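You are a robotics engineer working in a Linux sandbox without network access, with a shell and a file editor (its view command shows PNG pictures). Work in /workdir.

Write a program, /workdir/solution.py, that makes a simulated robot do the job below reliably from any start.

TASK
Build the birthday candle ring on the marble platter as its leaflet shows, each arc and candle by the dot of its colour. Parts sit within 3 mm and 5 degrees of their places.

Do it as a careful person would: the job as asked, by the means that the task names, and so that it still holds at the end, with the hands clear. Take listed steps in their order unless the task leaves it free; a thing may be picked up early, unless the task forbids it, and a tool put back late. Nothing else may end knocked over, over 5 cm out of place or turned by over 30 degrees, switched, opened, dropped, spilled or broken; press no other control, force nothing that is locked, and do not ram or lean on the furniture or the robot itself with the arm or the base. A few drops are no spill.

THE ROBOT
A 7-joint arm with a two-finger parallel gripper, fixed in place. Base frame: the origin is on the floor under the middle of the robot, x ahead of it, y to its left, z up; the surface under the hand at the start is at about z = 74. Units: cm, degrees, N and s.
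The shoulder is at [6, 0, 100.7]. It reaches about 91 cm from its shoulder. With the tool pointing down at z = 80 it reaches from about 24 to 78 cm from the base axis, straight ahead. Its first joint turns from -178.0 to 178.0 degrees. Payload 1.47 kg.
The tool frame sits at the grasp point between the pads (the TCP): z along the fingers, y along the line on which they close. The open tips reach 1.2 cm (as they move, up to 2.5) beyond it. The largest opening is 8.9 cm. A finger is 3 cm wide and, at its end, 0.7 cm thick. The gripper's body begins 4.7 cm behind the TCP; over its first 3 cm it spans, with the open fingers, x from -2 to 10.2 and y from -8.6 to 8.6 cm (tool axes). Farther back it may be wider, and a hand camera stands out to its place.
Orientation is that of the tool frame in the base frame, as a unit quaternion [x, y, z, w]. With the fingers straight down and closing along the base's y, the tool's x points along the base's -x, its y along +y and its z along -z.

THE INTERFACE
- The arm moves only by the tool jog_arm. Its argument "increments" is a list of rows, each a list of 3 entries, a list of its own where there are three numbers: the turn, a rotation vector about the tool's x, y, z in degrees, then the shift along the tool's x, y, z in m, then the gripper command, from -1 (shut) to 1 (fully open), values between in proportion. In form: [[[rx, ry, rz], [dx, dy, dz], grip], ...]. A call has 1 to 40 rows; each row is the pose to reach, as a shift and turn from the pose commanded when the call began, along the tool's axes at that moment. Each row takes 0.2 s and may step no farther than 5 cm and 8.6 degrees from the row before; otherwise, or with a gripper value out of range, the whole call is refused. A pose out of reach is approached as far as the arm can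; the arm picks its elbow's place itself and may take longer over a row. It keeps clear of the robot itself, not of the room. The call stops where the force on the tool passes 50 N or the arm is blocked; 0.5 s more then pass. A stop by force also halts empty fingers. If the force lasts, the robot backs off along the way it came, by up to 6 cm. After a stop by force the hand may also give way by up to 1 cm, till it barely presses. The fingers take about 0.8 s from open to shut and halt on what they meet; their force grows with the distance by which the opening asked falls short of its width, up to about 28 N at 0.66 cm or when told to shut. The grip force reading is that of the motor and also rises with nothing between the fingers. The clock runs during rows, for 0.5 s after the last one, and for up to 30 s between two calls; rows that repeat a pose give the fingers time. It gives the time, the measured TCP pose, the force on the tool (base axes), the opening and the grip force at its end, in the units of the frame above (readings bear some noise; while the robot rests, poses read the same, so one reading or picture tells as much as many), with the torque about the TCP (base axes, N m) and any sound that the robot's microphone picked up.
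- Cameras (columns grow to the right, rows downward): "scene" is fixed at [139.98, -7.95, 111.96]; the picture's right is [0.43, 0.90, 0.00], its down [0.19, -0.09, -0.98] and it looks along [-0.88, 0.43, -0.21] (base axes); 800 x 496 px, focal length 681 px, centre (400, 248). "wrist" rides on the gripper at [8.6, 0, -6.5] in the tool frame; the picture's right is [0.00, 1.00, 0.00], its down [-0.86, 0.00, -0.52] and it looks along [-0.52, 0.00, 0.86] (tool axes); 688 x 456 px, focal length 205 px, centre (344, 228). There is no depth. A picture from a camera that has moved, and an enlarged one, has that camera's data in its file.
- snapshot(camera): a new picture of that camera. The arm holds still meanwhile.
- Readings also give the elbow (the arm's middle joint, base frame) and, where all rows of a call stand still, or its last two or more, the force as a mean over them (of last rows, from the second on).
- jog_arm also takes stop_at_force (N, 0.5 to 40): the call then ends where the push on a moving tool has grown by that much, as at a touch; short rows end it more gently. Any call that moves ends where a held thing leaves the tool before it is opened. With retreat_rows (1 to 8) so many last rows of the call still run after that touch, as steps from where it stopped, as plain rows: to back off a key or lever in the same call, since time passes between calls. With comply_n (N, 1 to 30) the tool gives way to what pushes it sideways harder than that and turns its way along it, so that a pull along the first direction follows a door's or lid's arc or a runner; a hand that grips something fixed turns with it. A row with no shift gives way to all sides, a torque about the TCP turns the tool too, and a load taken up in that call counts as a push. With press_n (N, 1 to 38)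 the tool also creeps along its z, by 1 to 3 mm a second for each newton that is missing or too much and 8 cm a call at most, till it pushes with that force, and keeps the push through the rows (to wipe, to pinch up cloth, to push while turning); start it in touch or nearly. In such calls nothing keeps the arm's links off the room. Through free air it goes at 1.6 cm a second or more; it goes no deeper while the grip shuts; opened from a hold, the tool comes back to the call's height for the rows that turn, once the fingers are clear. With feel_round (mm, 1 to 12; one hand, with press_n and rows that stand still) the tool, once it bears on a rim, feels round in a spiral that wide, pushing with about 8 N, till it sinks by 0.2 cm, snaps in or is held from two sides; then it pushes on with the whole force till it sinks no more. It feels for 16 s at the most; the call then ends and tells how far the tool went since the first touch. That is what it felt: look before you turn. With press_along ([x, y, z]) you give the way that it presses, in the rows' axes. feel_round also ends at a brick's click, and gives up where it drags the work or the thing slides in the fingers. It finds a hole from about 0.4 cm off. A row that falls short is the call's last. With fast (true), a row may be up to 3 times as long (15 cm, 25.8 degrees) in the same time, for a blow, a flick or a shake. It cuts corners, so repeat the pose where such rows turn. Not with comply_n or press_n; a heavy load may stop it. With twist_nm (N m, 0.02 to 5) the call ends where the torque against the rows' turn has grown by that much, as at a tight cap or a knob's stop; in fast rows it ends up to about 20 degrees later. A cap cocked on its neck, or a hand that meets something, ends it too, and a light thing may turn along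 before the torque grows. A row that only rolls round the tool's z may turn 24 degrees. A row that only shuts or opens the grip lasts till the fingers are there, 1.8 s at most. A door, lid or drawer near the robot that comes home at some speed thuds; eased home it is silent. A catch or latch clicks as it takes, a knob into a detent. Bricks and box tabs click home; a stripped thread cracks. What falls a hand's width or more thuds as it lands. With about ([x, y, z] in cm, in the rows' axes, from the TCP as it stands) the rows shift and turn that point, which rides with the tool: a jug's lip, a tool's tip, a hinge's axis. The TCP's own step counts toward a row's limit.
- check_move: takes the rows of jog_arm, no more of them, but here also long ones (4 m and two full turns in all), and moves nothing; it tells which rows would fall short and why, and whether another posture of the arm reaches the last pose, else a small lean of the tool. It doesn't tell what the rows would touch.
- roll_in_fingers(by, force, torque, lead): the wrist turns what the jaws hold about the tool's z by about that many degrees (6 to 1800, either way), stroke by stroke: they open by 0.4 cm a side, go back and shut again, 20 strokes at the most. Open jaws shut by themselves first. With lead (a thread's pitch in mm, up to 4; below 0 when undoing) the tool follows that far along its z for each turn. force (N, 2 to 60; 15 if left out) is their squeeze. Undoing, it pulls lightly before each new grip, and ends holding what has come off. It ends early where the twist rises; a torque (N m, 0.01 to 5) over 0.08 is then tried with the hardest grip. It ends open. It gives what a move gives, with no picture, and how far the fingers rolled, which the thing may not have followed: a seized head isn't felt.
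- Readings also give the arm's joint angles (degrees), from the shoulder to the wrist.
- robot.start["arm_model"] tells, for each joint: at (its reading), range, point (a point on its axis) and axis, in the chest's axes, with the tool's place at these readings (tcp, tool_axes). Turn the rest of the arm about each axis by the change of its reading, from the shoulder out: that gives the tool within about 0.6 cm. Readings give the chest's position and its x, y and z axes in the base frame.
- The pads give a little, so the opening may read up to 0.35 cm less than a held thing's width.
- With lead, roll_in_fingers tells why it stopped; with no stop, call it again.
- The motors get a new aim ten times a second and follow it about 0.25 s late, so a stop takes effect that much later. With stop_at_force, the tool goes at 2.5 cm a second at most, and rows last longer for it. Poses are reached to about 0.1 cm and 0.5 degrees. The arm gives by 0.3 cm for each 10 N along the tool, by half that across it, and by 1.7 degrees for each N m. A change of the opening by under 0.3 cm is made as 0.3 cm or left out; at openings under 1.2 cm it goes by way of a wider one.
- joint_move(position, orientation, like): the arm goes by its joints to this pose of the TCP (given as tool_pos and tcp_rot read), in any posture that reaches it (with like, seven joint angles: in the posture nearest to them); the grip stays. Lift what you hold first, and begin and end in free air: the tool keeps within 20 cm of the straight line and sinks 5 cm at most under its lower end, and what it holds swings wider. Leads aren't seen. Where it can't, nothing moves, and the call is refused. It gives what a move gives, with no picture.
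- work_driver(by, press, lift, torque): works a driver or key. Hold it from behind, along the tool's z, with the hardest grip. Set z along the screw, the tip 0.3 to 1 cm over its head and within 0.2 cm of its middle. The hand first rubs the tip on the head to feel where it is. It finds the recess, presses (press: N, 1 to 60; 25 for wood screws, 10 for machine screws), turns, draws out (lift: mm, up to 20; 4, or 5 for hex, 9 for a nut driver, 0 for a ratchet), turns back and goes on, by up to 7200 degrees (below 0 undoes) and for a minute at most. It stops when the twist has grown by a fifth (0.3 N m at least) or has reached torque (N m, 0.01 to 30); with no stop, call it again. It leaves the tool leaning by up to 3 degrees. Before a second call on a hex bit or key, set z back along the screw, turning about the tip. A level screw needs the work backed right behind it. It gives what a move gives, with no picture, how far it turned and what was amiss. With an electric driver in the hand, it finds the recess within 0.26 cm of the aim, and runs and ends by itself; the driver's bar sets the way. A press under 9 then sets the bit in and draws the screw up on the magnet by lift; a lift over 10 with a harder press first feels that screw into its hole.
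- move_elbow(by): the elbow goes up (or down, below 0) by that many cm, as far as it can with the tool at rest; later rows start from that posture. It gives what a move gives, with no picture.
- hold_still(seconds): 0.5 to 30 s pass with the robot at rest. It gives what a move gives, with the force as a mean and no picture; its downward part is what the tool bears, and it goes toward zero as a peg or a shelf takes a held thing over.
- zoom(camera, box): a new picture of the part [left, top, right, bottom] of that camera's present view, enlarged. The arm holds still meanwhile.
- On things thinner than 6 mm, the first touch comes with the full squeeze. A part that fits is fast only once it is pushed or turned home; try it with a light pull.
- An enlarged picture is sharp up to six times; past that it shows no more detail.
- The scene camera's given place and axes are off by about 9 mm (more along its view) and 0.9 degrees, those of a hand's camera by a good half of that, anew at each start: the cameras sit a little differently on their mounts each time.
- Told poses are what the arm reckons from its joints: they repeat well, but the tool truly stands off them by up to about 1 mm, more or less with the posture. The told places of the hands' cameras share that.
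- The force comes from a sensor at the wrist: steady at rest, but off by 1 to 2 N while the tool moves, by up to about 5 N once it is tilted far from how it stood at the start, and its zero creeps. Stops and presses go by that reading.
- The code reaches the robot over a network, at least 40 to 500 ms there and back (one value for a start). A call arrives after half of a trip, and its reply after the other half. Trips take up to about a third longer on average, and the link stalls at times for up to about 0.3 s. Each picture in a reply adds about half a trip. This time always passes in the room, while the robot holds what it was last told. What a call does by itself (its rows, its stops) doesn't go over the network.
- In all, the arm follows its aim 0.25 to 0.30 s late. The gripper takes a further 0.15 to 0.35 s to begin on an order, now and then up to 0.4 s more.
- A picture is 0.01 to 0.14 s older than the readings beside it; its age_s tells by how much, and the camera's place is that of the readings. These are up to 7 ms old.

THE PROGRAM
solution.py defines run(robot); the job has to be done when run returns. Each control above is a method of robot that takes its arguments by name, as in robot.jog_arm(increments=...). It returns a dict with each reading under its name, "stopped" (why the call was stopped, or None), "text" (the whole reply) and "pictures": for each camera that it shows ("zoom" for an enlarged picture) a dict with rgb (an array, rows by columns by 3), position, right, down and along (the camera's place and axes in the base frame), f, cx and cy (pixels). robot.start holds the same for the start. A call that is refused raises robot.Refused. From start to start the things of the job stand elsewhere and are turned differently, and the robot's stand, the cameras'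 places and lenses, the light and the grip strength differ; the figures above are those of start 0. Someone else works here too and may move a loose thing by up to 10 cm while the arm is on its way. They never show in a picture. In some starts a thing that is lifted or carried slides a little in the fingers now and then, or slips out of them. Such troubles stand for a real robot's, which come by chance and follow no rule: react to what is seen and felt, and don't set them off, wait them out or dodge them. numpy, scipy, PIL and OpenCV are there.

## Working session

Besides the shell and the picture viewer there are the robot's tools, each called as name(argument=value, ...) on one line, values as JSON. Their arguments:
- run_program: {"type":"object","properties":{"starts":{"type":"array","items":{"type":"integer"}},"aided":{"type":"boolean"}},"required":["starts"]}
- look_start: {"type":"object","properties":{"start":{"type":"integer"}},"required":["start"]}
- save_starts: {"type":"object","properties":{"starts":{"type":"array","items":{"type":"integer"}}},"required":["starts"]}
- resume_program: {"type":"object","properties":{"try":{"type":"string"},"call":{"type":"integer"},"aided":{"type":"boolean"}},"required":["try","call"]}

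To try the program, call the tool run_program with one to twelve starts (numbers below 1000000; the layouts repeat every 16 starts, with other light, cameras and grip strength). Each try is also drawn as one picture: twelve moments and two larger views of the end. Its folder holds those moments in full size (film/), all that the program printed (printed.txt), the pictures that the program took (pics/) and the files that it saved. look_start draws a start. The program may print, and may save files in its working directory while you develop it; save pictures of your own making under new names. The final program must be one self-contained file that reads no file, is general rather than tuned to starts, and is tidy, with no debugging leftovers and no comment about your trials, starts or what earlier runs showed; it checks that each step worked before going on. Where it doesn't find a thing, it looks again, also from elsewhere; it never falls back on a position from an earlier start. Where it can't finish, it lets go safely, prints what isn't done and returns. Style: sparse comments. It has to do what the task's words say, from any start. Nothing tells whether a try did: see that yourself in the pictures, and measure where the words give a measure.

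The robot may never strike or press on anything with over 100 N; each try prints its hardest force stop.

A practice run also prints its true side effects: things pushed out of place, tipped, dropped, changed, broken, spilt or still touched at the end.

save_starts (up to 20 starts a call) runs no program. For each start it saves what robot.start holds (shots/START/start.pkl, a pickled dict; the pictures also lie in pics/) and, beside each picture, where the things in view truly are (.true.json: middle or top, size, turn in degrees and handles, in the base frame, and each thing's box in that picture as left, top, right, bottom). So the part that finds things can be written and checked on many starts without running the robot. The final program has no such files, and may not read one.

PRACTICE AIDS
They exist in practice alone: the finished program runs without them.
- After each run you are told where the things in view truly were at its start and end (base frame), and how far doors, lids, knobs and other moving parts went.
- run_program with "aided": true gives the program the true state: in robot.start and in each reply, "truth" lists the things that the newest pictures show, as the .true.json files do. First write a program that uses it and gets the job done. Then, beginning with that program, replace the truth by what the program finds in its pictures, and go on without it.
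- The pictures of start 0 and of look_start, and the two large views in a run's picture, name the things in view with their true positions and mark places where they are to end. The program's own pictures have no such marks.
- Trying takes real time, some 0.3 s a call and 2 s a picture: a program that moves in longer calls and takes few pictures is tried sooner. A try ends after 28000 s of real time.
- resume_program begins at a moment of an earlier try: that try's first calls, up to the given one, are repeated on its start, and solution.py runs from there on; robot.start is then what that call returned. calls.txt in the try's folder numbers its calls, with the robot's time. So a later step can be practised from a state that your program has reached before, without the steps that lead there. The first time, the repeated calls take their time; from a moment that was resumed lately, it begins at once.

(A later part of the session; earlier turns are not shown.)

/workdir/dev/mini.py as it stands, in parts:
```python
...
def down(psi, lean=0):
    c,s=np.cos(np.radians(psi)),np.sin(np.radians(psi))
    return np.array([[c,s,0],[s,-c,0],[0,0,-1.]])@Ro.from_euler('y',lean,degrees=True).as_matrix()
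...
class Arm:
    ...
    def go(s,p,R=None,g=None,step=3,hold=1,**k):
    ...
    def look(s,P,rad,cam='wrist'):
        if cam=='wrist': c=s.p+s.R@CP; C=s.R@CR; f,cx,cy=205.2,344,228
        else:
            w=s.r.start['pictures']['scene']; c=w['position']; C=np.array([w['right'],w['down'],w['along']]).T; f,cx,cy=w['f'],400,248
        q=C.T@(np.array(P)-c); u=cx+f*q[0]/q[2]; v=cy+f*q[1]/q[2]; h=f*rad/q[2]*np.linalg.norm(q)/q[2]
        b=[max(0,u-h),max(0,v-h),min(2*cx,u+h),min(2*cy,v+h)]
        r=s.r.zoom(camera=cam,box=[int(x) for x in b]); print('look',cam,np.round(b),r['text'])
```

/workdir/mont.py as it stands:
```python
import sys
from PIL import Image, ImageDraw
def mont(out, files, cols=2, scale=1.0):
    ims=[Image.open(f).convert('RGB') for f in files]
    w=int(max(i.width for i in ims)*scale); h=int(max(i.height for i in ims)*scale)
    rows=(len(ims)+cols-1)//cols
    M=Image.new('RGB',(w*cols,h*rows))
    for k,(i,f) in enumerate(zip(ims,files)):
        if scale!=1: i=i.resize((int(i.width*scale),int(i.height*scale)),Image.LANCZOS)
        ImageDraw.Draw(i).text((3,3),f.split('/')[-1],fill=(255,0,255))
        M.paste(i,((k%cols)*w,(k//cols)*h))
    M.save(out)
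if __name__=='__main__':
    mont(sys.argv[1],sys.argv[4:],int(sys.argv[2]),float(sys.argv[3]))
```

View /workdir/v/a.png

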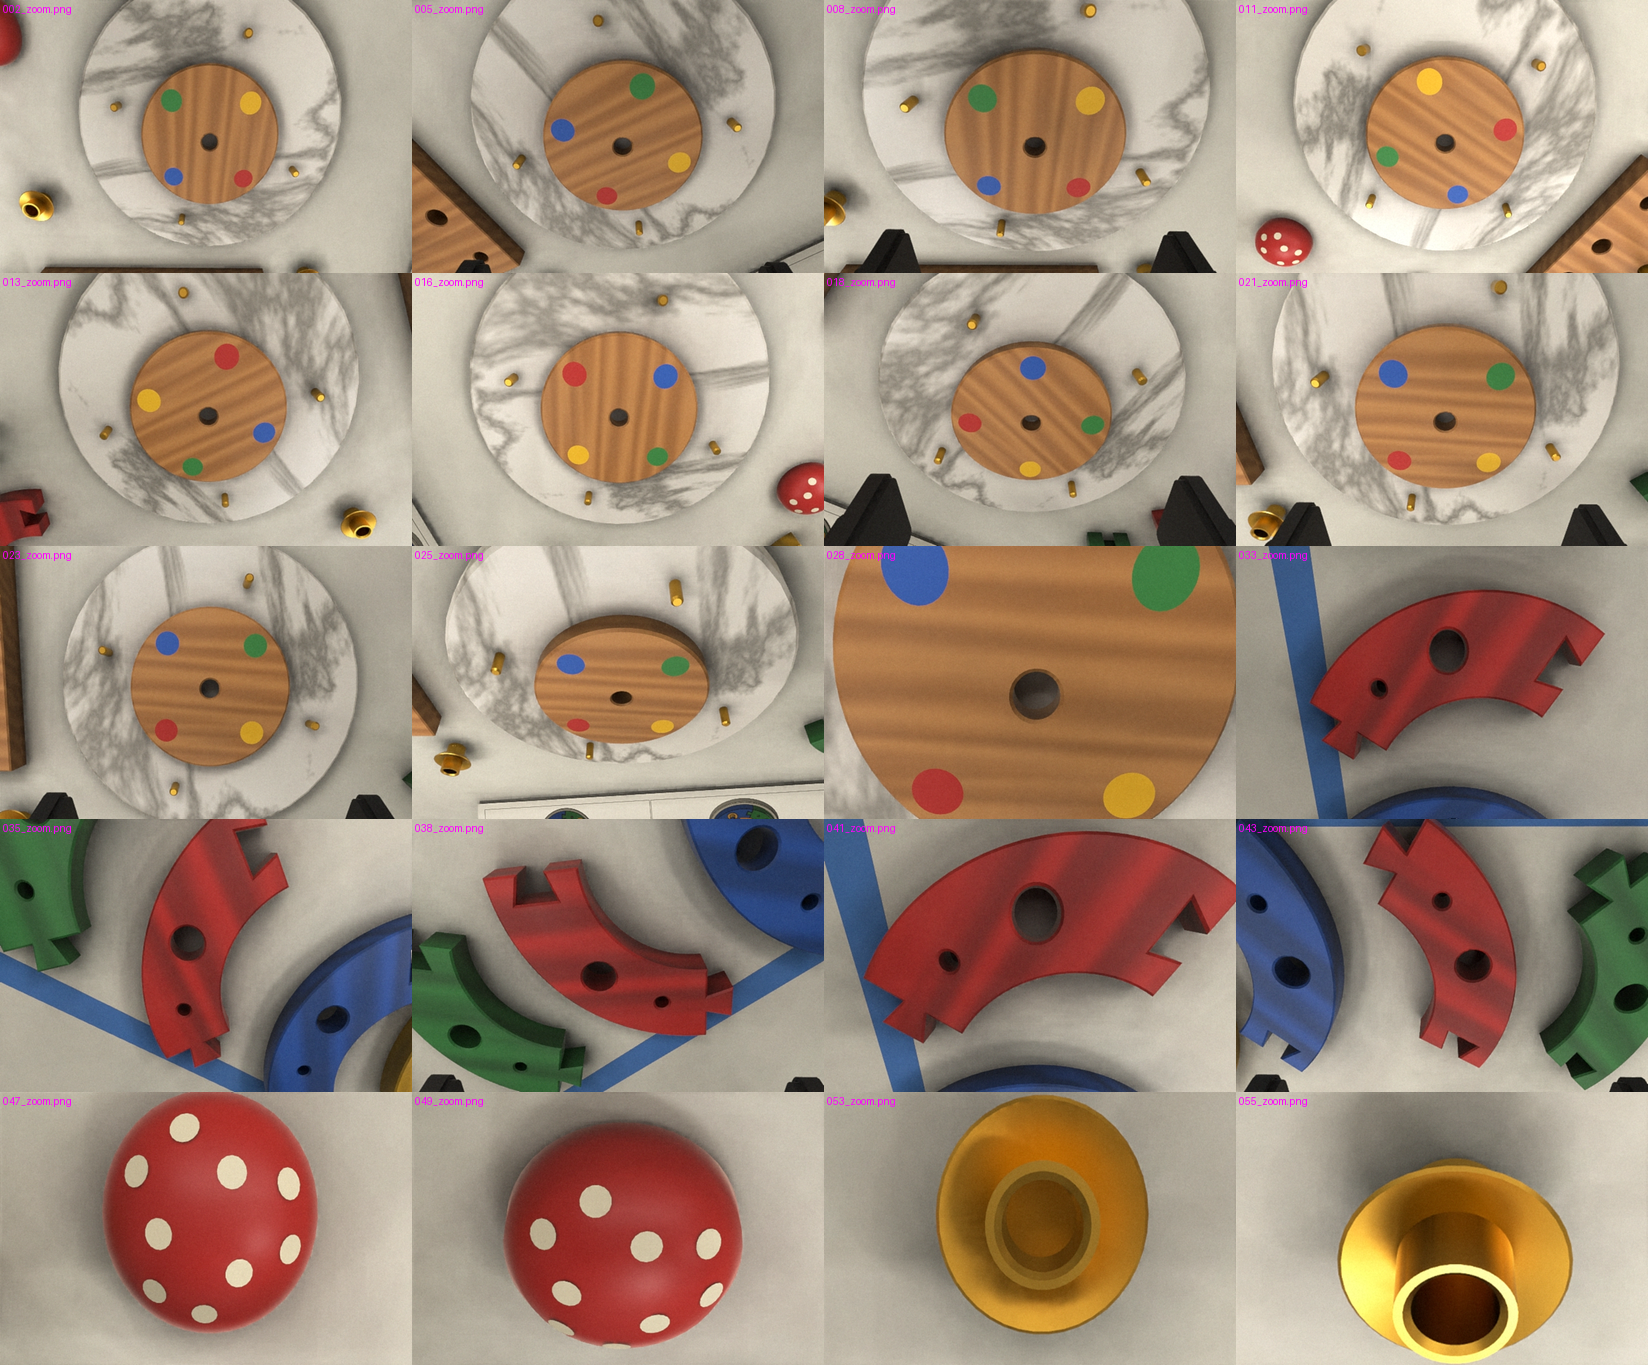

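View /workdir/v/b.png

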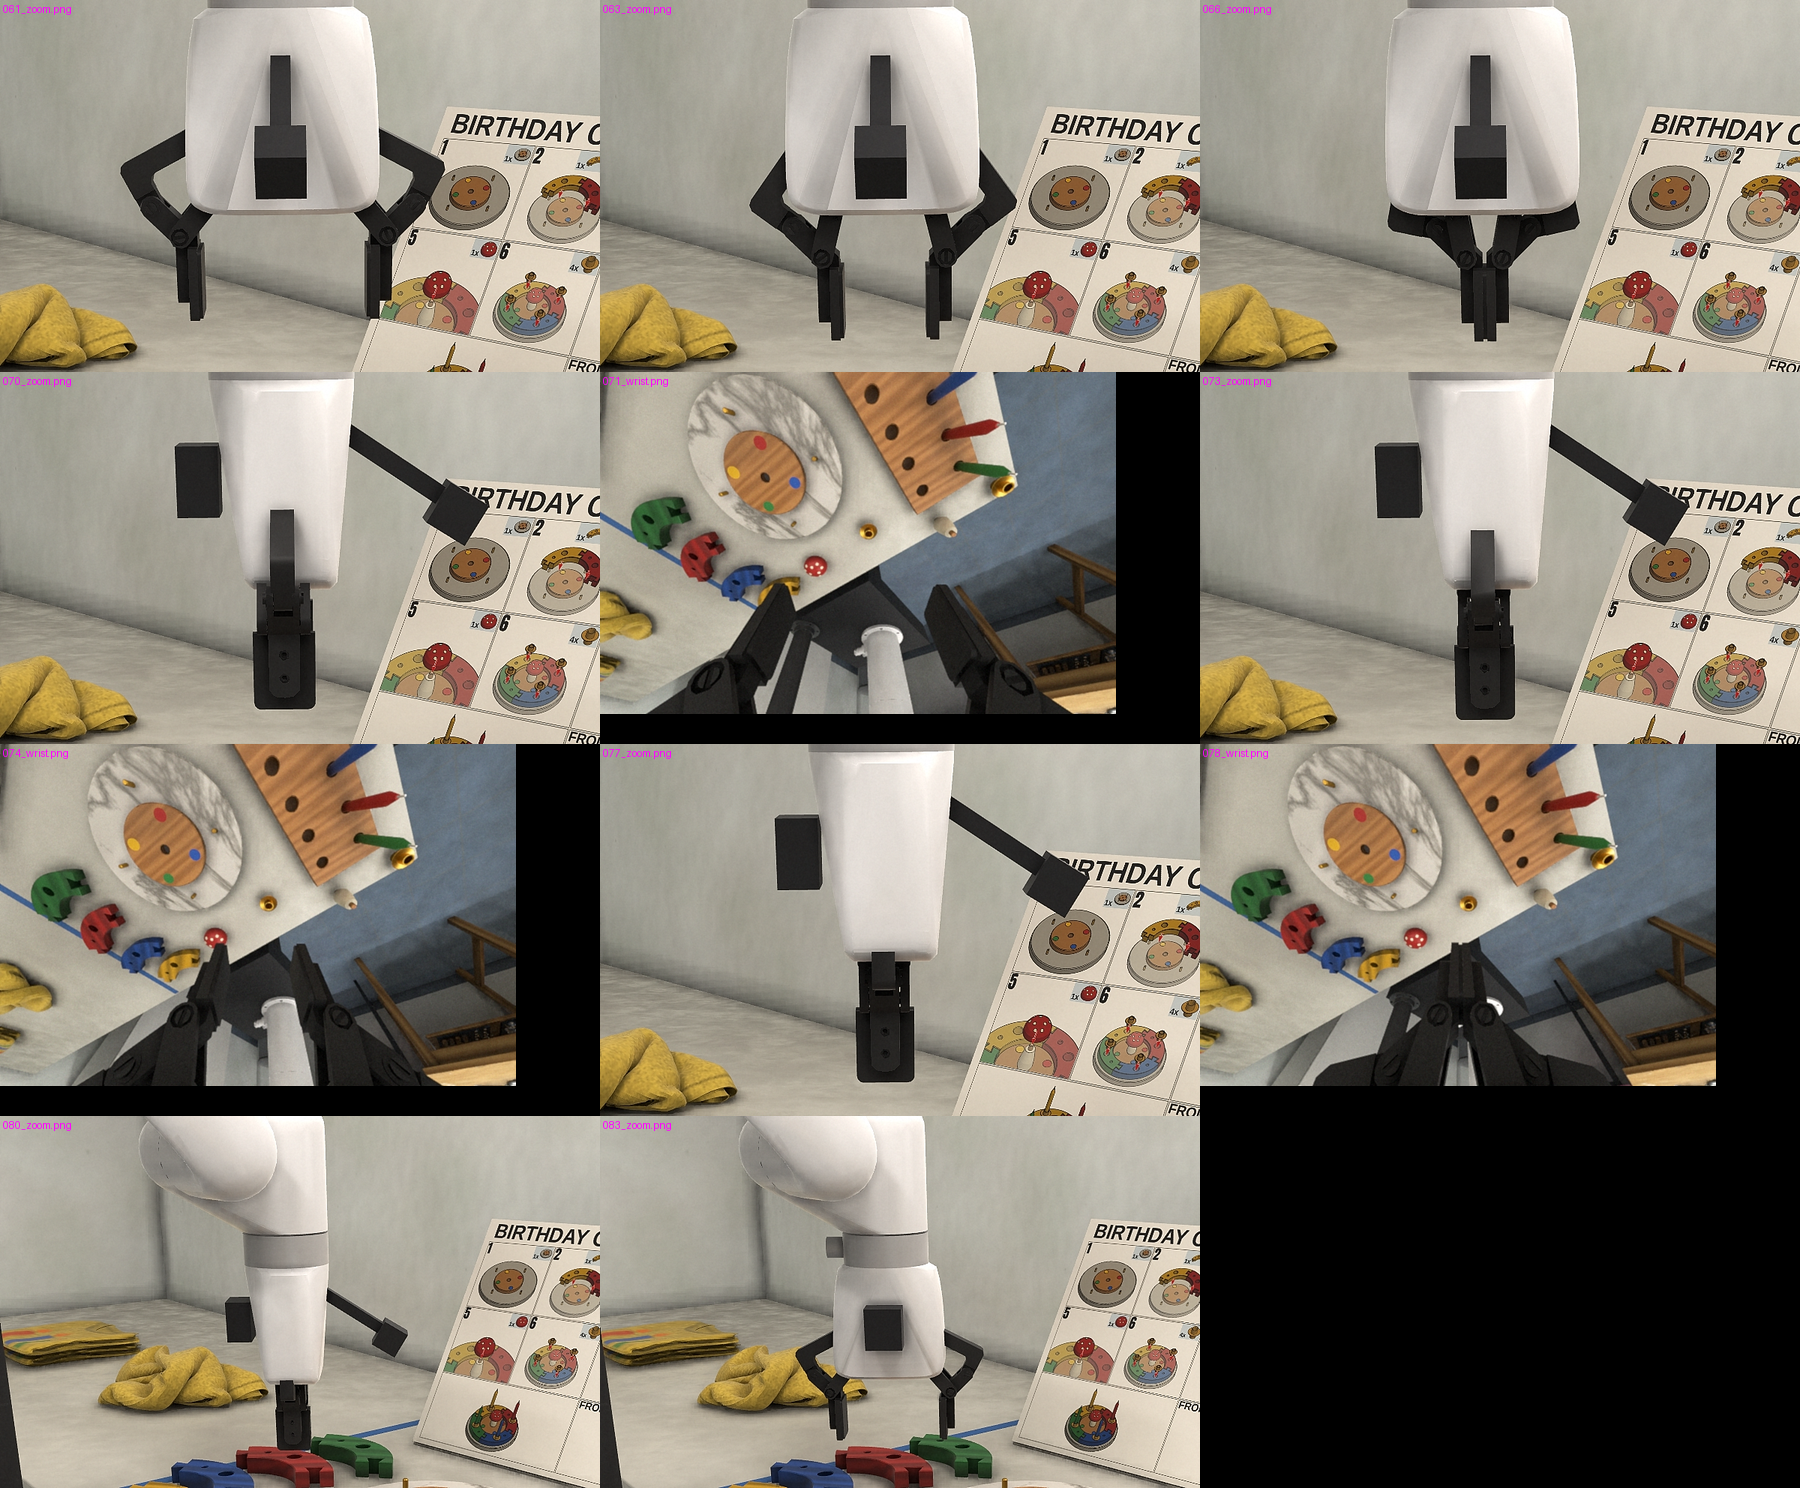

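```bash
cd /workdir; cat > dev/u.py <<'E'
import numpy as np, json, glob, cv2
from PIL import Image
from scipy.spatial.transform import Rotation as Ro
from scipy.optimize import least_squares
from scipy import ndimage as ndi
np.set_printoptions(precision=3,suppress=True,linewidth=160)
def load(f):
    f=f.replace('.png','').replace('.json','')
    d=json.load(open(f+'.json')); d['rgb']=np.array(Image.open(f+'.png').convert('RGB'))
    d['c']=np.array(d['position']); d['C']=Ro.from_matrix(np.array([d['right'],d['down'],d['along']]).T).as_matrix(); d['name']=f.split('/')[-1]
    return d
def cam(d,m):
    return d['c']+d['C']@m[:3], d['C']@Ro.from_rotvec(m[3:6]).as_matrix()
def proj(d,m,P):
    c,C=cam(d,m); q=(np.atleast_2d(P)-c)@C
    return q[:,:2]/q[:,2:]*d['f']+[d['cx']-.5,d['cy']-.5]
def back(d,m,uv,z):
    c,C=cam(d,m); uv=np.atleast_2d(uv); r=np.c_[(uv-[d['cx']-.5,d['cy']-.5])/d['f'],np.ones(len(uv))]@C.T
    return c+r*((z-c[2])/r[:,2])[:,None]
def ortho(d,m,o,ex,ey,w,h,s):
    X,Y=np.meshgrid(np.arange(-w*s,w*s)/s,-np.arange(-h*s,h*s)/s)
    P=np.array(o)+X[...,None]*np.array(ex)+Y[...,None]*np.array(ey)
    uv=proj(d,m,P.reshape(-1,3)).reshape(X.shape+(2,)).astype(np.float32)
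    return cv2.remap(d['rgb'],uv[...,0],uv[...,1],cv2.INTER_CUBIC)
E
cat > dev/cal0.py <<'E'
from u import *
D=[load(f) for f in sorted(glob.glob('../runs/003_start3/pics/*zoom.png'))[:10]]
P0=np.array([17.4,49.2,77.2]); ang=np.radians([45,135,225,315])-np.radians(1)
def dots(x): return x[:3]+x[4]*np.c_[np.cos(ang+x[3]),np.sin(ang+x[3]),np.zeros(4)]
def meas(d,m,P):
    out=[]
    for p in P:
        p=p.copy()
        for it,R in enumerate((1.3,1.1)):
            s=60; o=ortho(d,m,p,[1,0,0],[0,1,0],2,2,s).astype(float); X,Y=np.meshgrid(np.arange(-2*s,2*s)/s,-np.arange(-2*s,2*s)/s); r=np.hypot(X,Y)
            if it==0:
                ch=o/o.sum(2,keepdims=True).clip(1); c=np.median(ch[r<.3],0); w=np.linalg.norm(ch-c,axis=2)<0.04
                l,n=ndi.label(w); w=(l==np.argmax(np.bincount(l.ravel())[1:])+1)*1.
            else:
                c=np.median(o[r<.5],0); b=np.median(o[(r>.9)&(r<1.1)],0); u=c-b*(c@b)/(b@b); w=((o@u)/(c@u)*1.6-.3).clip(0,1)*(r<1.0)
            p[:2]+=[(w*X).sum()/w.sum(),(w*Y).sum()/w.sum()]
        out.append((proj(d,m,p)[0],np.sqrt(w.sum()/np.pi)/s))
    return np.array([o[0] for o in out]),[o[1] for o in out]
m=np.zeros(6); x=np.r_[P0,0,4.0]
for it in range(3):
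    M=[meas(d,m,dots(x)) for d in D]
    def res(v): return np.concatenate([((proj(d,v[:6],dots(v[6:]))-mm[0])/d['f']*np.linalg.norm(d['c']-P0)).ravel() for d,mm in zip(D,M)])*10
    r=least_squares(res,np.r_[m,x],loss='soft_l1'); m,x=r.x[:6],r.x[6:]
    print(m[:3],np.degrees(m[3:]),x,np.degrees(x[3]),'rms mm',r.fun.std())
print(r.fun.reshape(len(D),-1)); print(np.array([mm[1] for mm in M]).mean(0))
print(np.sqrt(np.diag(np.linalg.inv(r.jac.T@r.jac)))*r.fun.std())
np.save('cal3.npy',r.x)
E
cd dev; python3 cal0.py
```

```text
[-0.832 -1.374 -2.001] [-3.068  1.975 -2.693] [17.31  49.224 76.812  0.049  4.73 ] 2.804363312227329 rms mm 2.8361285003927934
[-0.414 -0.743 -0.338] [-1.105  0.734 -0.812] [17.342 49.291 77.163  0.012  4.435] 0.7094035073696937 rms mm 1.9704044000905898
[-0.207 -0.215  0.729] [ 0.568  0.119 -0.091] [17.351 49.299 77.313 -0.002  4.208] -0.10814088168034654 rms mm 0.10452258785654153
[[ 0.178 -0.134  0.117 -0.087  0.176 -0.07   0.147 -0.044]
 [-0.242  0.085 -0.285 -0.063 -0.211 -0.023 -0.251 -0.007]
 [ 0.053 -0.018  0.096  0.007  0.161 -0.011  0.05   0.051]
 [-0.163 -0.049 -0.045  0.059 -0.102 -0.    -0.153 -0.069]
 [ 0.076  0.025  0.047  0.098 -0.005  0.076 -0.025 -0.006]
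 [ 0.031  0.061  0.035  0.062 -0.019 -0.012  0.024  0.013]
 [ 0.011  0.007  0.001 -0.049  0.012 -0.164  0.156 -0.149]
 [-0.054  0.12  -0.065  0.005 -0.007 -0.049  0.072 -0.039]
 [-0.12   0.177 -0.038 -0.012 -0.138  0.004 -0.168  0.022]
 [ 0.06   0.144  0.001  0.049  0.184  0.031  0.262  0.015]]
[0.841 0.845 0.837 0.848]
[0.018 0.013 0.023 0.001 0.001 0.001 0.002 0.002 0.009 0.001 0.005]
```

```bash
cd /workdir/dev; cat >> u.py <<'E'
def grid(im,w,h,s,step=1,x0=0,y0=0):
    im=im.copy(); o=im.copy()
    for x in np.arange(np.ceil((x0-w)/step)*step,x0+w,step):
        u=int(round((x-x0+w)*s)); cv2.line(im,(u,0),(u,im.shape[0]),(0,255,255),1); cv2.putText(o,f'{x:g}',(u+2,12),0,.4,(0,0,255)); cv2.putText(im,f'{x:g}',(u+2,12),0,.4,(0,0,255))
    for y in np.arange(np.ceil((y0-h)/step)*step,y0+h,step):
        v=int(round((h-(y-y0))*s)); cv2.line(im,(0,v),(im.shape[1],v),(0,255,255),1); cv2.putText(o,f'{y:g}',(2,v-2),0,.4,(0,0,255)); cv2.putText(im,f'{y:g}',(2,v-2),0,.4,(0,0,255))
    return cv2.addWeighted(im,.35,o,.65,0)
def save(im,n='a'): Image.fromarray(im).save(f'/workdir/v/{n}.png')
def rz(a): return Ro.from_euler('z',a,degrees=True).as_matrix()
E
cat > g1.py <<'E'
from u import *
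v=np.load('cal3.npy'); m=v[:6]
R=rz(57); c=np.array([-7.2,47.9,76.05])
ims=[]
for n in ('033','038'):
    d=load(f'../runs/003_start3/pics/{n}_zoom')
    ims.append(grid(ortho(d,m,c,R[:,0],R[:,1],6.2,5.5,70),6.2,5.5,70))
save(np.hstack(ims))
E
python3 g1.py
```

```text
(no output)
```

View /workdir/v/a.png

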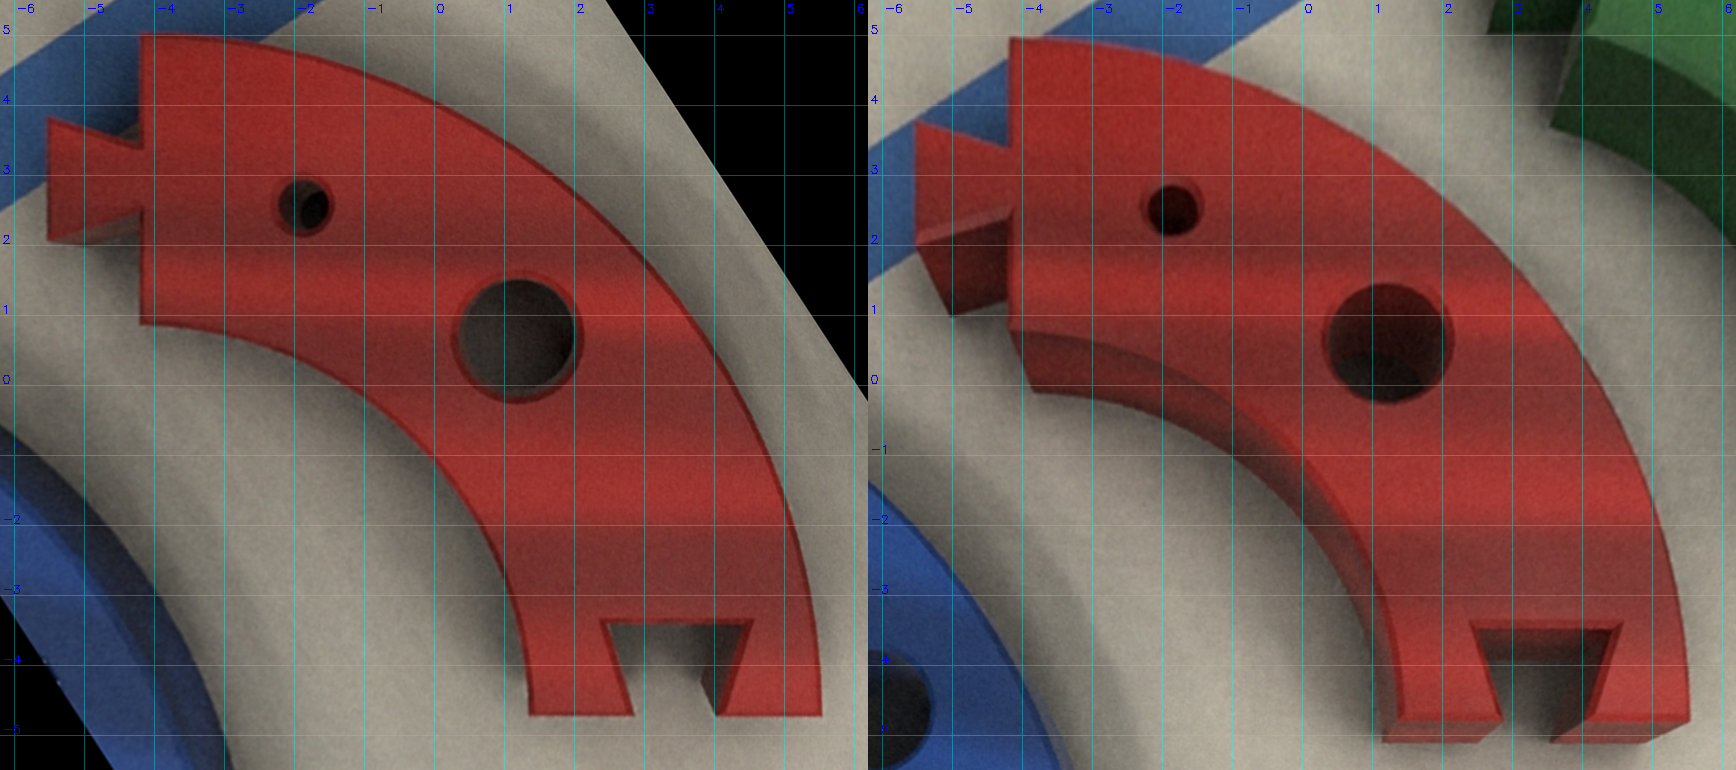

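```bash
cd /workdir/dev; cat > g2.py <<'E'
from u import *
v=np.load('cal3.npy'); x=v[6:]
ang=np.radians([45,135,225,315])-np.radians(1)
P=x[:3]+x[4]*np.c_[np.cos(ang+x[3]),np.sin(ang+x[3]),np.zeros(4)]
L=lambda n: load(f'../runs/002_start3/pics/{n}_zoom')
obs=[('009',P[0],(522.5,188)),('009',P[1],(401,135.5)),('009',P[2],(252.5,175.5)),('009',P[3],(371.5,232)),
 ('012',(44.9,26.6,76.7),(379.5,179)),('013',(35,26.4,79.9),(397,56)),('011',(40.3,33.7,85.4),(274,117)),('011',(40.3,47.5,85.4),(559,24)),('011',(32.8,60.2,76.7),(602,98))]
r=least_squares(lambda m: np.r_[np.concatenate([(proj(L(n),m,p)[0]-uv)/L(n)['f']*80/.04 for n,p,uv in obs]),m[:3]/1.],np.zeros(6)); m=r.x; print(m,r.fun); np.save('scene3.npy',m)
ims=[]
for n,c,w,h,s in (('012',(44.9,26.6,75.4),2,2.5,160),('013',(35,26.4,77),1.7,4,100),('014',(9.8,32.3,75),2.8,4,100),('011',(40.3,33.7,80),1.5,6.25,64)):
    d=L(n); e=np.array(c)-d['c']; el=np.arctan2(-e[2],np.hypot(*e[:2])); e=np.array([e[1],-e[0],0]); e/=np.linalg.norm(e); print(np.degrees(el))
    ims.append(grid(ortho(d,m,c,e,[0,0,1],w,h,s),w,h,s,.5 if s>70 else 1,0,c[2]-74))
save(np.hstack(ims))
m=v[:6]
# pin tops
for n in ('018','025'):
    d=load(f'../runs/003_start3/pics/{n}_zoom'); im=cv2.resize(d['rgb'],None,fx=2,fy=2,interpolation=cv2.INTER_CUBIC)
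    t=np.radians(np.arange(0,360,10)); circ=lambda c,r,z: np.c_[c[0]+r*np.cos(t),c[1]+r*np.sin(t),z+0*t]
    cs=[circ(x,5.4,77.28),circ(x,5.5,77.18),circ(x,5.5,76.06),circ(x,10.8,75.9),circ(x,.7,77.28),circ(x,.6,77.18)]
    for a in ang+x[3]+np.radians(27):
        c=x[:2]+7.7*np.array([np.cos(a),np.sin(a)]); cs+=[circ(c,.3,76.06)[::4],circ(c,.2,77.46)[::4]]
    for u in proj(d,m,np.vstack(cs)): cv2.circle(im,tuple(np.round(u*2+.5).astype(int)),1,(0,0,255),-1)
save(im[:800],'b')
E
python3 g2.py
```

```text
[-0.301  0.185  1.496  0.004  0.013  0.013] [ 0.048 -0.521 -0.617 -0.116  0.075  0.104  0.553 -0.328 -0.857  0.509  1.531  0.155 -0.2    0.227 -0.455 -1.781 -0.072  1.736 -0.301  0.185  1.496]
33.990715878360234
29.379045843069783
23.019269562061865
27.050494922254458
```

View /workdir/v/a.png

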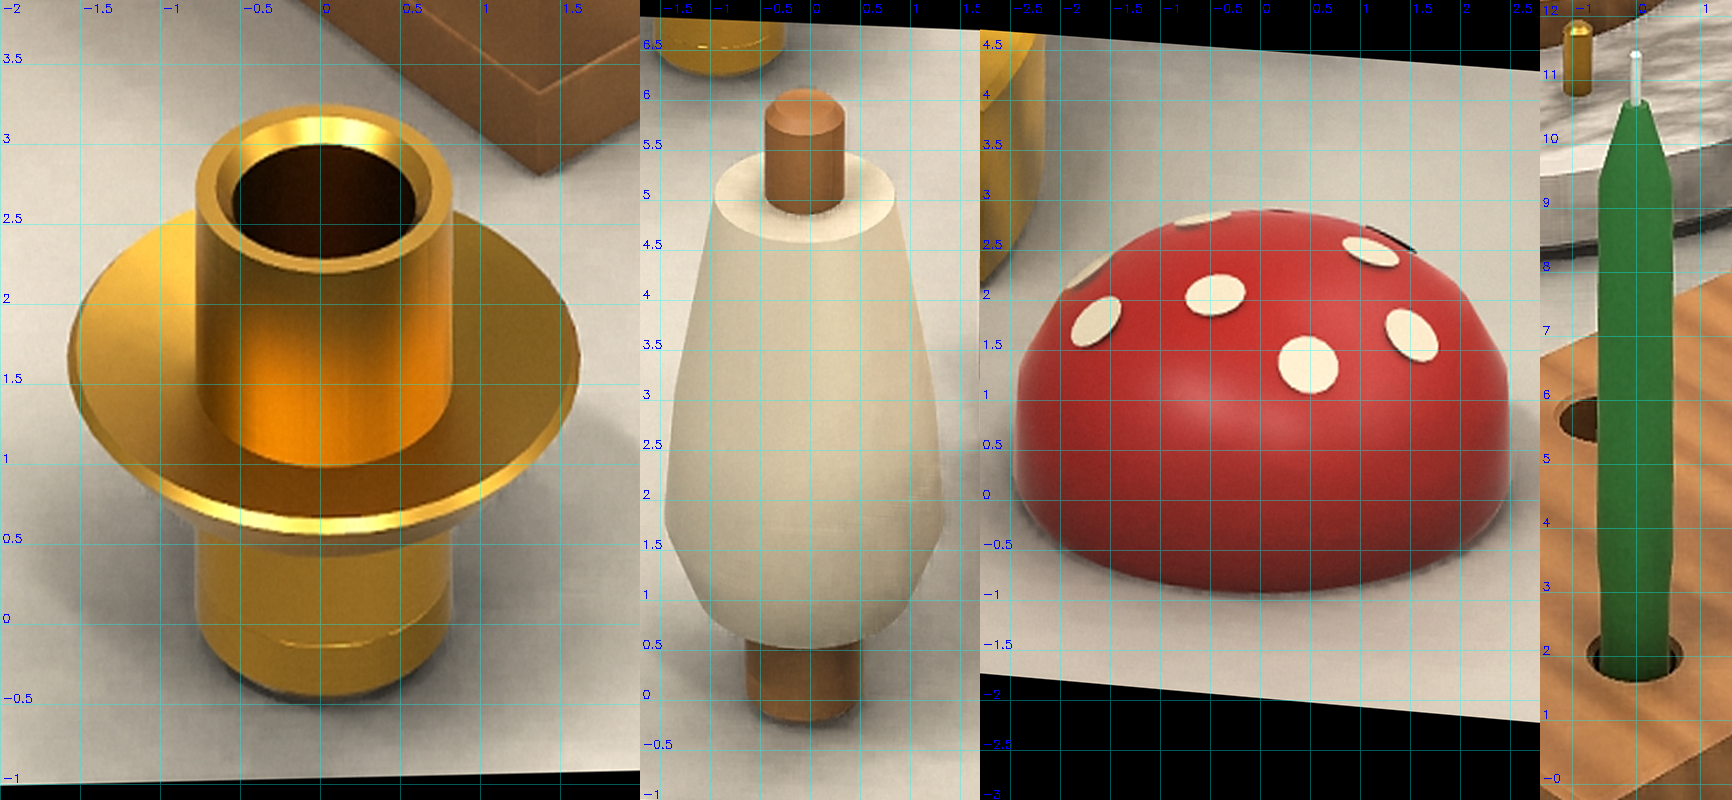

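View /workdir/v/b.png

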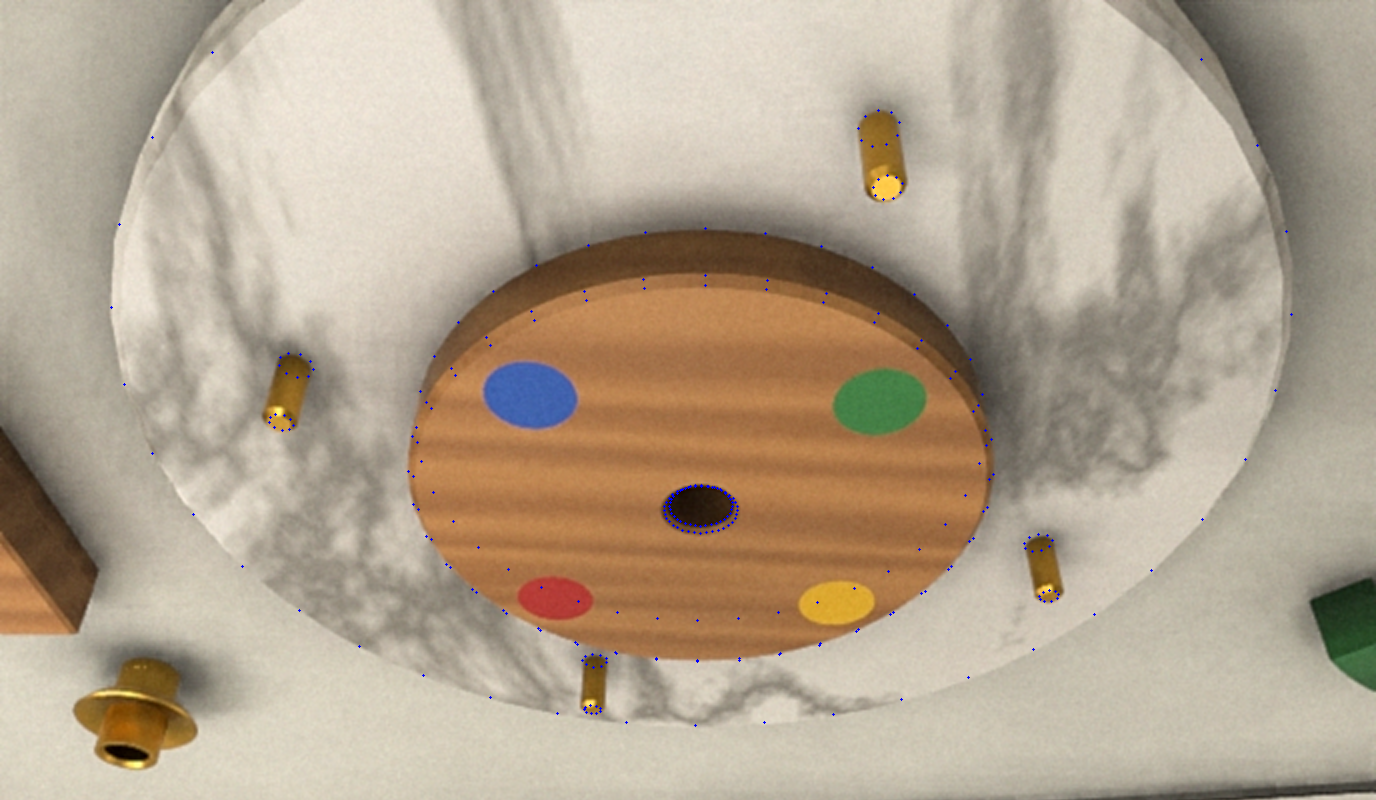

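```bash
cd /workdir; cat dev/mini.py > solution.py; cat >> solution.py <<'E'
def G(gap): return float(np.clip(gap/8.9*2-1,-1,1))
def tip(gap): return np.sqrt(5.5**2-(3.5465-(8.88-gap)/2)**2)-4.204+1.2
def u(a): return np.array([np.cos(np.radians(a)),np.sin(np.radians(a)),0])
def run(robot):
    a=Arm(robot); Z=np.array([0,0,1.]); T=74.06
    PC=np.array([17.351,49.299,T]); PY=-1.1
    a.go([28,42,90],down(90))
    for gap in (4.4,1.6):
        a.go([30,45,T+tip(gap)+1.],down(90),g=G(gap),hold=3) if 0 else None
    for gap in (4.4,1.6):
        a.go([16.5,31,88],down(90),g=G(gap)); a.go([16.5,31,88],down(0))
        a.go([16.5,31,T+tip(gap)+.6]); a.go(a.cp-1.0*Z,step=.05,stop_at_force=4); print(a.last['text']); a.go(a.cp,hold=3); a.go(a.cp+3*Z)
    a.go([16.5,35,90])
    def pick(P,psi,op,gap,H=90):
        a.go([a.cp[0],a.cp[1],H]); 
        mid=Ro.from_matrix(a.cR).as_matrix(); p0=np.degrees(np.arctan2(mid[1,0],mid[0,0])); p0=(p0+100)%360-100
        a.go(a.cp,down((p0+psi)/2))
        a.go([P[0],P[1],H],down(psi),g=G(op))
        a.go(P+Z*(tip(gap)+4)); robot.snapshot(camera='wrist')
        a.go(P+Z*tip(gap),step=.5,stop_at_force=5); a.go(a.cp,g=-1,hold=4); a.go(a.cp+3*Z,step=.5)
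    def show(h,rad):
        p=a.cp.copy(); a.go([p[0],p[1],96]); a.go([45,20,112.5+h],down(45)); a.look(a.p-Z*h,rad,'scene')
        a.go(a.cp,down(-35,50)); a.look(a.p+a.R[:,2]*h,rad,'scene'); a.go([25,40,98],down(45))
    def place(P,psi,gap,depth,h,rad,H=90):
        a.go([a.cp[0],a.cp[1],H]); a.go([P[0],P[1],H],down(psi))
        a.go(P+Z*(tip(gap)+depth+.8),hold=3); robot.snapshot(camera='wrist'); a.look(a.p-Z*h,rad); a.look(a.p-Z*h,rad+1,'scene')
        e=a.p-a.cp; e[2]=0
        print('INSERT'); a.go(a.cp-e)
        a.go(P-e+Z*(tip(gap)-.3),step=.15,stop_at_force=6); print(a.last['text'].split('\n')[-1]); a.go(a.cp,hold=3)
        a.look(a.p-Z*h,rad+1,'scene')
        a.go(a.cp,g=G(gap+1),hold=3); a.go(a.cp+8*Z)
    for c,yaw,k,side in (((-3.2,31.8),42,90,-90),((-7.2,47.9),57,0,90),((-7.1,39),43,-90,90),((-5.6,56.4),43,180,-90)):
        print('ARC',k)
        O=np.array([c[0]-.07,c[1]+.05,T])-4.25*u(yaw)-4.9*u(yaw+90)
        pick(O+7.6*u(yaw+46)+1.28*Z,yaw+46+side,5.3,4.4)
        place(PC+7.6*u(PY+k+46)+3.28*Z,PY+k+46+side,4.4,2,2.5,5)
    print('STEM'); pick(np.array([34.97,26.45,T+1.2]),-60,4,2.8); show(1,4); place(PC+3.4*Z,0,2.8,1,1,3.5)
    print('HAT'); pick(np.array([9.75,32.35,T+.12]),45,6.2,5); show(1,3); place(PC+7.3*Z,0,5,1,1.5,3)
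    print('CUP'); pick(np.array([23.87,32.75,T+1.8]),45,3,1.6); show(3,2.3); place(PC+7.7*u(PY+45)+4.6*Z,45,1.6,1.3,3,2.5)
    print('CANDLE'); pick(np.array([40.27,38.37,T+5.6]),0,3,1.2,95); show(3,6); place(PC+7.7*u(PY+45)+8.1*Z,45,1.2,2.5,5,4,97)
    a.go([20,42,100]); a.look(PC+5*Z,11,'scene'); a.look(PC+4*Z,11)
E
```

```text
(no output)
```

run_program(starts=[3], aided=true)

```text
start 3: the program ran to its end; ended at 358 s after 201 calls; force stops 0; side effects: none; picture: runs/004_start3/film.png
truly, at the start (base frame, cm): round marble platter middle [17.4, 49.2, 75.7], turned -1.0 degrees; red wooden arc middle [-7.2, 47.9, 75.0], turned 57.0 degrees; brass candle cup middle [23.9, 32.7, 75.4], turned -5.0 degrees; red candle middle [40.3, 38.3, 80.0], turned 0.0 degrees; yellow wooden arc middle [-3.2, 31.8, 75.0], turned 42.0 degrees; brass candle cup middle [45.0, 44.1, 75.4], turned -127.0 degrees; yellow candle middle [40.3, 47.5, 80.0], turned 0.0 degrees; green wooden arc middle [-5.6, 56.4, 75.0], turned 43.0 degrees; brass candle cup middle [44.9, 26.6, 75.4], turned 59.0 degrees; green candle middle [40.3, 33.7, 80.0], turned 0.0 degrees; blue wooden arc middle [-7.1, 39.0, 75.0], turned 43.0 degrees; brass candle cup middle [32.8, 60.2, 75.4], turned -31.0 degrees; blue candle middle [40.3, 42.9, 80.0], turned 0.0 degrees; toadstool stem middle [35.0, 26.4, 76.9], turned -118.0 degrees; toadstool hat middle [9.8, 32.3, 75.2], turned 66.0 degrees; candle rack middle [37.5, 43.0, 75.0], turned 0.0 degrees
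truly, at the end (base frame, cm): round marble platter middle [17.4, 49.2, 75.7], turned -1.0 degrees; red wooden arc middle [21.8, 54.1, 77.0], turned -2.0 degrees; brass candle cup middle [23.0, 54.5, 78.0], turned -4.0 degrees; red candle middle [23.0, 54.5, 82.5], turned 45.0 degrees; yellow wooden arc middle [-8.3, 32.1, 75.0], turned 41.0 degrees; brass candle cup middle [45.0, 44.1, 75.4], turned -127.0 degrees; yellow candle middle [40.3, 47.5, 80.0], turned 0.0 degrees; green wooden arc middle [13.1, 44.5, 77.0], turned 178.0 degrees; brass candle cup middle [44.9, 26.6, 75.4], turned 59.0 degrees; green candle middle [40.0, 34.8, 79.9], turned 0.0 degrees; blue wooden arc middle [22.2, 44.8, 77.0], turned -91.0 degrees; brass candle cup middle [32.8, 60.2, 75.4], turned -31.0 degrees; blue candle middle [39.4, 43.7, 79.9], turned 1.0 degrees; toadstool stem middle [17.4, 49.3, 79.0], turned -57.0 degrees; toadstool hat middle [17.5, 49.3, 82.3], turned 21.0 degrees; candle rack middle [37.5, 43.0, 75.0], turned 0.0 degrees
r [ 0.01 -0.04 -0.04] [0.13 0.11 0.11] gap 1.2 26.1 F [0.7, -0.2, 0.2] None [3.3, -24.3, 37.5, 119.6, -35.8, 69.1, 84.9] None 333.6
look scene [269.   0. 470.  78.] 3.98 times; it has an f, cx and cy of its own
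go [25. 40. 98.] err [-0.02  0.   -0.02] [ 0.19 -0.17  0.28] gap 1.2 25.8 F [-0.2, -0.4, 0.2] None [35.5, -6.4, 28.1, 121.1, 3.3, 64.4, 16.7] None 337.3
go [25. 40. 97.] err [-0.03 -0.02 -0.05] [ 0.19 -0.17  0.18] gap 1.2 26.0 F [0.1, 0.0, 0.3] None [35.4, -5.9, 28.3, 122.4, 3.0, 62.7, 17.0] None 338.4
go [22.9  54.64 97.  ] err [ 0.02 -0.01 -0.03] [ 0.19 -0.17  0.13] gap 1.2 25.7 F [0.2, -0.1, 0.2] None [46.3, 22.3, 32.3, 91.1, -12.6, 70.0, 35.9] None 340.4
go [22.9  54.64 87.95] err [-0.03  0.03 -0.03] [ 0.19 -0.17  0.13] gap 1.2 26.0 F [-0.4, -0.4, 0.5] [-0.09, -0.21, 0.21] [47.1, 27.3, 30.3, 99.4, -16.1, 57.4, 38.2] None 342.5
look wrist [287. 190. 402. 306.] 3.96 times; it has an f, cx and cy of its own
look scene [453. 196. 528. 271.] 6.70 times; it has an f, cx and cy of its own
INSERT
go [22.93 54.61 87.95] err [ 0.02 -0.02 -0.03] [ 0.19 -0.17  0.13] gap 1.2 25.5 F [0.1, -0.3, 0.3] None [47.0, 27.2, 30.3, 99.5, -16.1, 57.3, 38.1] None 344.6
go [22.93 54.61 84.35] err [0.06 0.05 0.47] [ 0.19 -0.17  0.13] gap 1.2 26.1 F [0.0, -0.4, 1.0] None [47.8, 29.9, 29.1, 101.0, -17.7, 53.5, 39.2] stopped in row 24: the force on the tool changed by as much as was asked; the commanded pose now lies on the row's line, as far along as the tool got 350.2
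stopped in row 24: the force on the tool changed by as much as was asked; the commanded pose now lies on the row's line, as far along as the tool got
go [22.99 54.66 84.82] err [-0.06 -0.08  0.  ] [0. 0. 0.] gap 1.2 25.7 F [-0.2, 0.0, 0.4] [-0.05, -0.01, 0.62] [47.7, 29.7, 29.2, 101.3, -17.7, 53.4, 39.2] None 351.8
look scene [452. 218. 526. 292.] 6.79 times; it has an f, cx and cy of its own
go [22.99 54.66 84.82] err [-0.06 -0.08  0.  ] [0. 0. 0.] gap 2.15 0.0 F [-0.1, 0.1, 0.6] [-0.07, 0.05, 0.43] [47.7, 29.7, 29.2, 101.3, -17.7, 53.3, 39.2] None 354.1
go [22.99 54.66 92.82] err [-0.06 -0.01  0.  ] [0. 0. 0.] gap 2.15 0.1 F [0.3, 0.1, 0.5] None [46.8, 24.1, 31.2, 95.5, -13.7, 63.9, 36.7] None 355.6
go [ 20.  42. 100.] err [-0.07 -0.04  0.  ] [-0.15  0.06 -0.  ] gap 2.15 0.0 F [-0.2, 0.2, 0.1] None [38.2, -7.7, 31.7, 118.5, 4.3, 68.0, 23.0] None 357.6
look scene [354. 178. 513. 336.] 3.14 times; it has an f, cx and cy of its own
look wrist [199.  58. 383. 242.] 2.49 times; it has an f, cx and cy of its own
```

```bash
cd /workdir; R=runs/004_start3; grep -v '^look' $R/printed.txt | sed -E 's/\] \[[^]]*\] gap/] gap/; s/\[[-0-9., ]{35,}\]//; s/: the force on.*got//' | awk '/stopped|INSERT|ARC|STEM|HAT|CUP|CANDLE/{n=2} /ARC 90/{n=9} n>0{print;n--}' | grep -v '^stopped' | cut -c1-150; ls $R/pics/*.png | xargs -n1 basename | tr '\n' ' '; python3 mont.py v/a.png 5 0.48 $(ls $R/pics/*.png | sed -n '3,22p')
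```

```text
go [16.5 31.  76. ] err [-0.03  0.05  0.4 ] gap 4.45 0.5 F [0.2, -0.3, 0.5] None  stopped in row 17 14.7
clock: 14.7
go [16.47 31.05 76.4 ] err [0.01 0.03 0.  ] gap 4.45 0.1 F [0.2, 0.2, 0.3] [0.23, 0.22, 0.29]  None 16.2
go [16.5  31.   76.16] err [0.05 0.   0.39] gap 1.65 0.1 F [-0.4, 0.1, 0.9] None  stopped in row 14 29.4
clock: 29.4
go [16.55 31.   76.55] err [0. 0. 0.] gap 1.65 0.0 F [0.2, 0.4, 0.9] [0.12, 0.34, 0.83]  None 30.9
ARC 90
go [16.5 35.  90. ] err [0.02 0.05 0.01] gap 1.65 0.1 F [0.2, 0.1, -0.1] [0.18, 0.11, -0.15]  None 35.2
go [16.5 35.  90. ] err [0.01 0.05 0.01] gap 1.65 0.1 F [0.3, 0.1, 0.0] None  None 36.3
go [-2.88 32.96 90.  ] err [ 0.02 -0.03  0.02] gap 5.33 0.0 F [0.1, -0.4, 0.0] None  None 38.7
go [-2.88 32.96 81.68] err [-0.04 -0.06  0.  ] gap 5.33 0.0 F [0.2, 0.3, -0.1] None  None 40.2
go [-2.88 32.96 77.68] err [ 0.02 -0.1   0.58] gap 5.35 0.4 F [0.3, -0.1, 0.9] None  stopped in row 9 43.1
go [-2.86 32.86 78.26] err [0.01 0.04 0.19] gap 0.0 19.8 F [0.8, -0.2, 8.2] [0.64, -0.22, 6.84]  None 46.2
go [-2.86 32.86 81.26] err [-0.03 -0.05 -1.84] gap 0.0 21.0 F [0.0, -0.2, -0.1] None  stopped in row 3: the held thing left the tool; the commanded po
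go [-2.89 32.81 90.  ] err [-0.02 -0.04  0.02] gap 0.0 21.1 F [0.1, 0.0, -0.3] None  None 49.1
INSERT
go [12.01 54.68 82.48] err [-0.05 -0.    0.02] gap 0.0 20.8 F [0.1, 0.1, 0.2] None  None 56.1
ARC 0
go [12.01 54.68 90.  ] err [-0.05 -0.01  0.07] gap 5.35 0.1 F [0.1, 0.0, -0.1] None  None 68.1
INSERT
go [22.77 54.67 82.48] err [-0.06  0.    0.03] gap 4.35 25.7 F [0.3, -0.3, -0.9] None  None 91.7
ARC -90
go [22.77 54.67 90.  ] err [0.   0.02 0.09] gap 5.4 0.0 F [-0.1, -0.4, -0.5] None  None 103.4
INSERT
go [22.77 43.87 82.48] err [-0.01  0.02 -0.01] gap 4.35 25.6 F [0.1, -0.4, -0.8] None  None 127.7
ARC 180
go [22.77 43.87 90.  ] err [ 0.03 -0.   -0.01] gap 5.4 0.0 F [0.2, -0.6, 0.1] None  None 139.8
INSERT
go [12.   43.94 82.48] err [-0.06 -0.01 -0.01] gap 4.35 25.5 F [0.2, 0.2, -0.3] None  None 163.4
go [12.   43.94 79.38] err [0.02 0.07 0.34] gap 4.35 26.1 F [-0.1, -0.7, 0.6] None  stopped in row 22 168.7
go [12.02 44.01 79.72] err [0.   0.01 0.  ] gap 4.35 25.5 F [0.0, -0.2, 0.5] [0.0, -0.35, 0.67]  None 170.2
STEM
go [12.02 44.01 90.  ] err [-0.01  0.02 -0.07] gap 5.4 0.1 F [-0.1, -0.2, 0.1] None  None 175.2
INSERT
go [17.37 49.3  81.73] err [-0.04 -0.01 -0.03] gap 2.73 26.2 F [0.1, 0.2, -0.5] None  None 212.6
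HAT
go [17.37 49.3  90.  ] err [-0.03 -0.06 -0.05] gap 3.8 0.0 F [0.1, -0.3, 0.1] None  None 223.3
INSERT
go [17.41 49.32 85.42] err [ 0.06  0.   -0.01] gap 4.92 25.9 F [-0.3, -0.2, 0.2] None  None 257.2
CUP
go [17.41 49.32 90.  ] err [-0.03  0.03 -0.07] gap 6.0 0.1 F [0.2, -0.4, 0.4] None  None 268.1
INSERT
go [22.9  54.6  83.26] err [ 0.    0.08 -0.03] gap 1.6 25.7 F [-0.1, 0.1, 0.0] None  None 300.9
CANDLE
go [22.9 54.6 95. ] err [-0.03 -0.04  0.02] gap 2.6 0.0 F [-0.2, -0.1, 0.2] None  None 312.2
INSERT
go [22.93 54.61 87.95] err [ 0.02 -0.02 -0.03] gap 1.2 25.5 F [0.1, -0.3, 0.3] None  None 344.6
go [22.93 54.61 84.35] err [0.06 0.05 0.47] gap 1.2 26.1 F [0.0, -0.4, 1.0] None  stopped in row 24 350.2
go [22.99 54.66 84.82] err [-0.06 -0.08  0.  ] gap 1.2 25.7 F [-0.2, 0.0, 0.4] [-0.05, -0.01, 0.62]  None 351.8
000_scene.png 000_wrist.png 026_wrist.png 035_wrist.png 036_zoom.png 037_zoom.png 042_zoom.png 051_wrist.png 060_wrist.png 061_zoom.png 062_zoom.png 067_zoom.png 076_wrist.png 085_wrist.png 086_zoom.png 087_zoom.png 092_zoom.png 100_wrist.png 109_wrist.png 110_zoom.png 111_zoom.png 116_zoom.png 124_wrist.png 131_zoom.png 134_zoom.png 139_wrist.png 140_zoom.png 141_zoom.png 146_zoom.png 154_wrist.png 161_zoom.png 163_zoom.png 169_wrist.png 170_zoom.png 171_zoom.png 175_zoom.png 183_wrist.png 190_zoom.png 192_zoom.png 198_wrist.png 199_zoom.png 200_zoom.png 204_zoom.png 212_wrist.png 218_zoom.png 221_zoom.png 226_wrist.png 227_zoom.png 228_zoom.png 233_zoom.png 237_zoom.png 238_zoom.png 
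```

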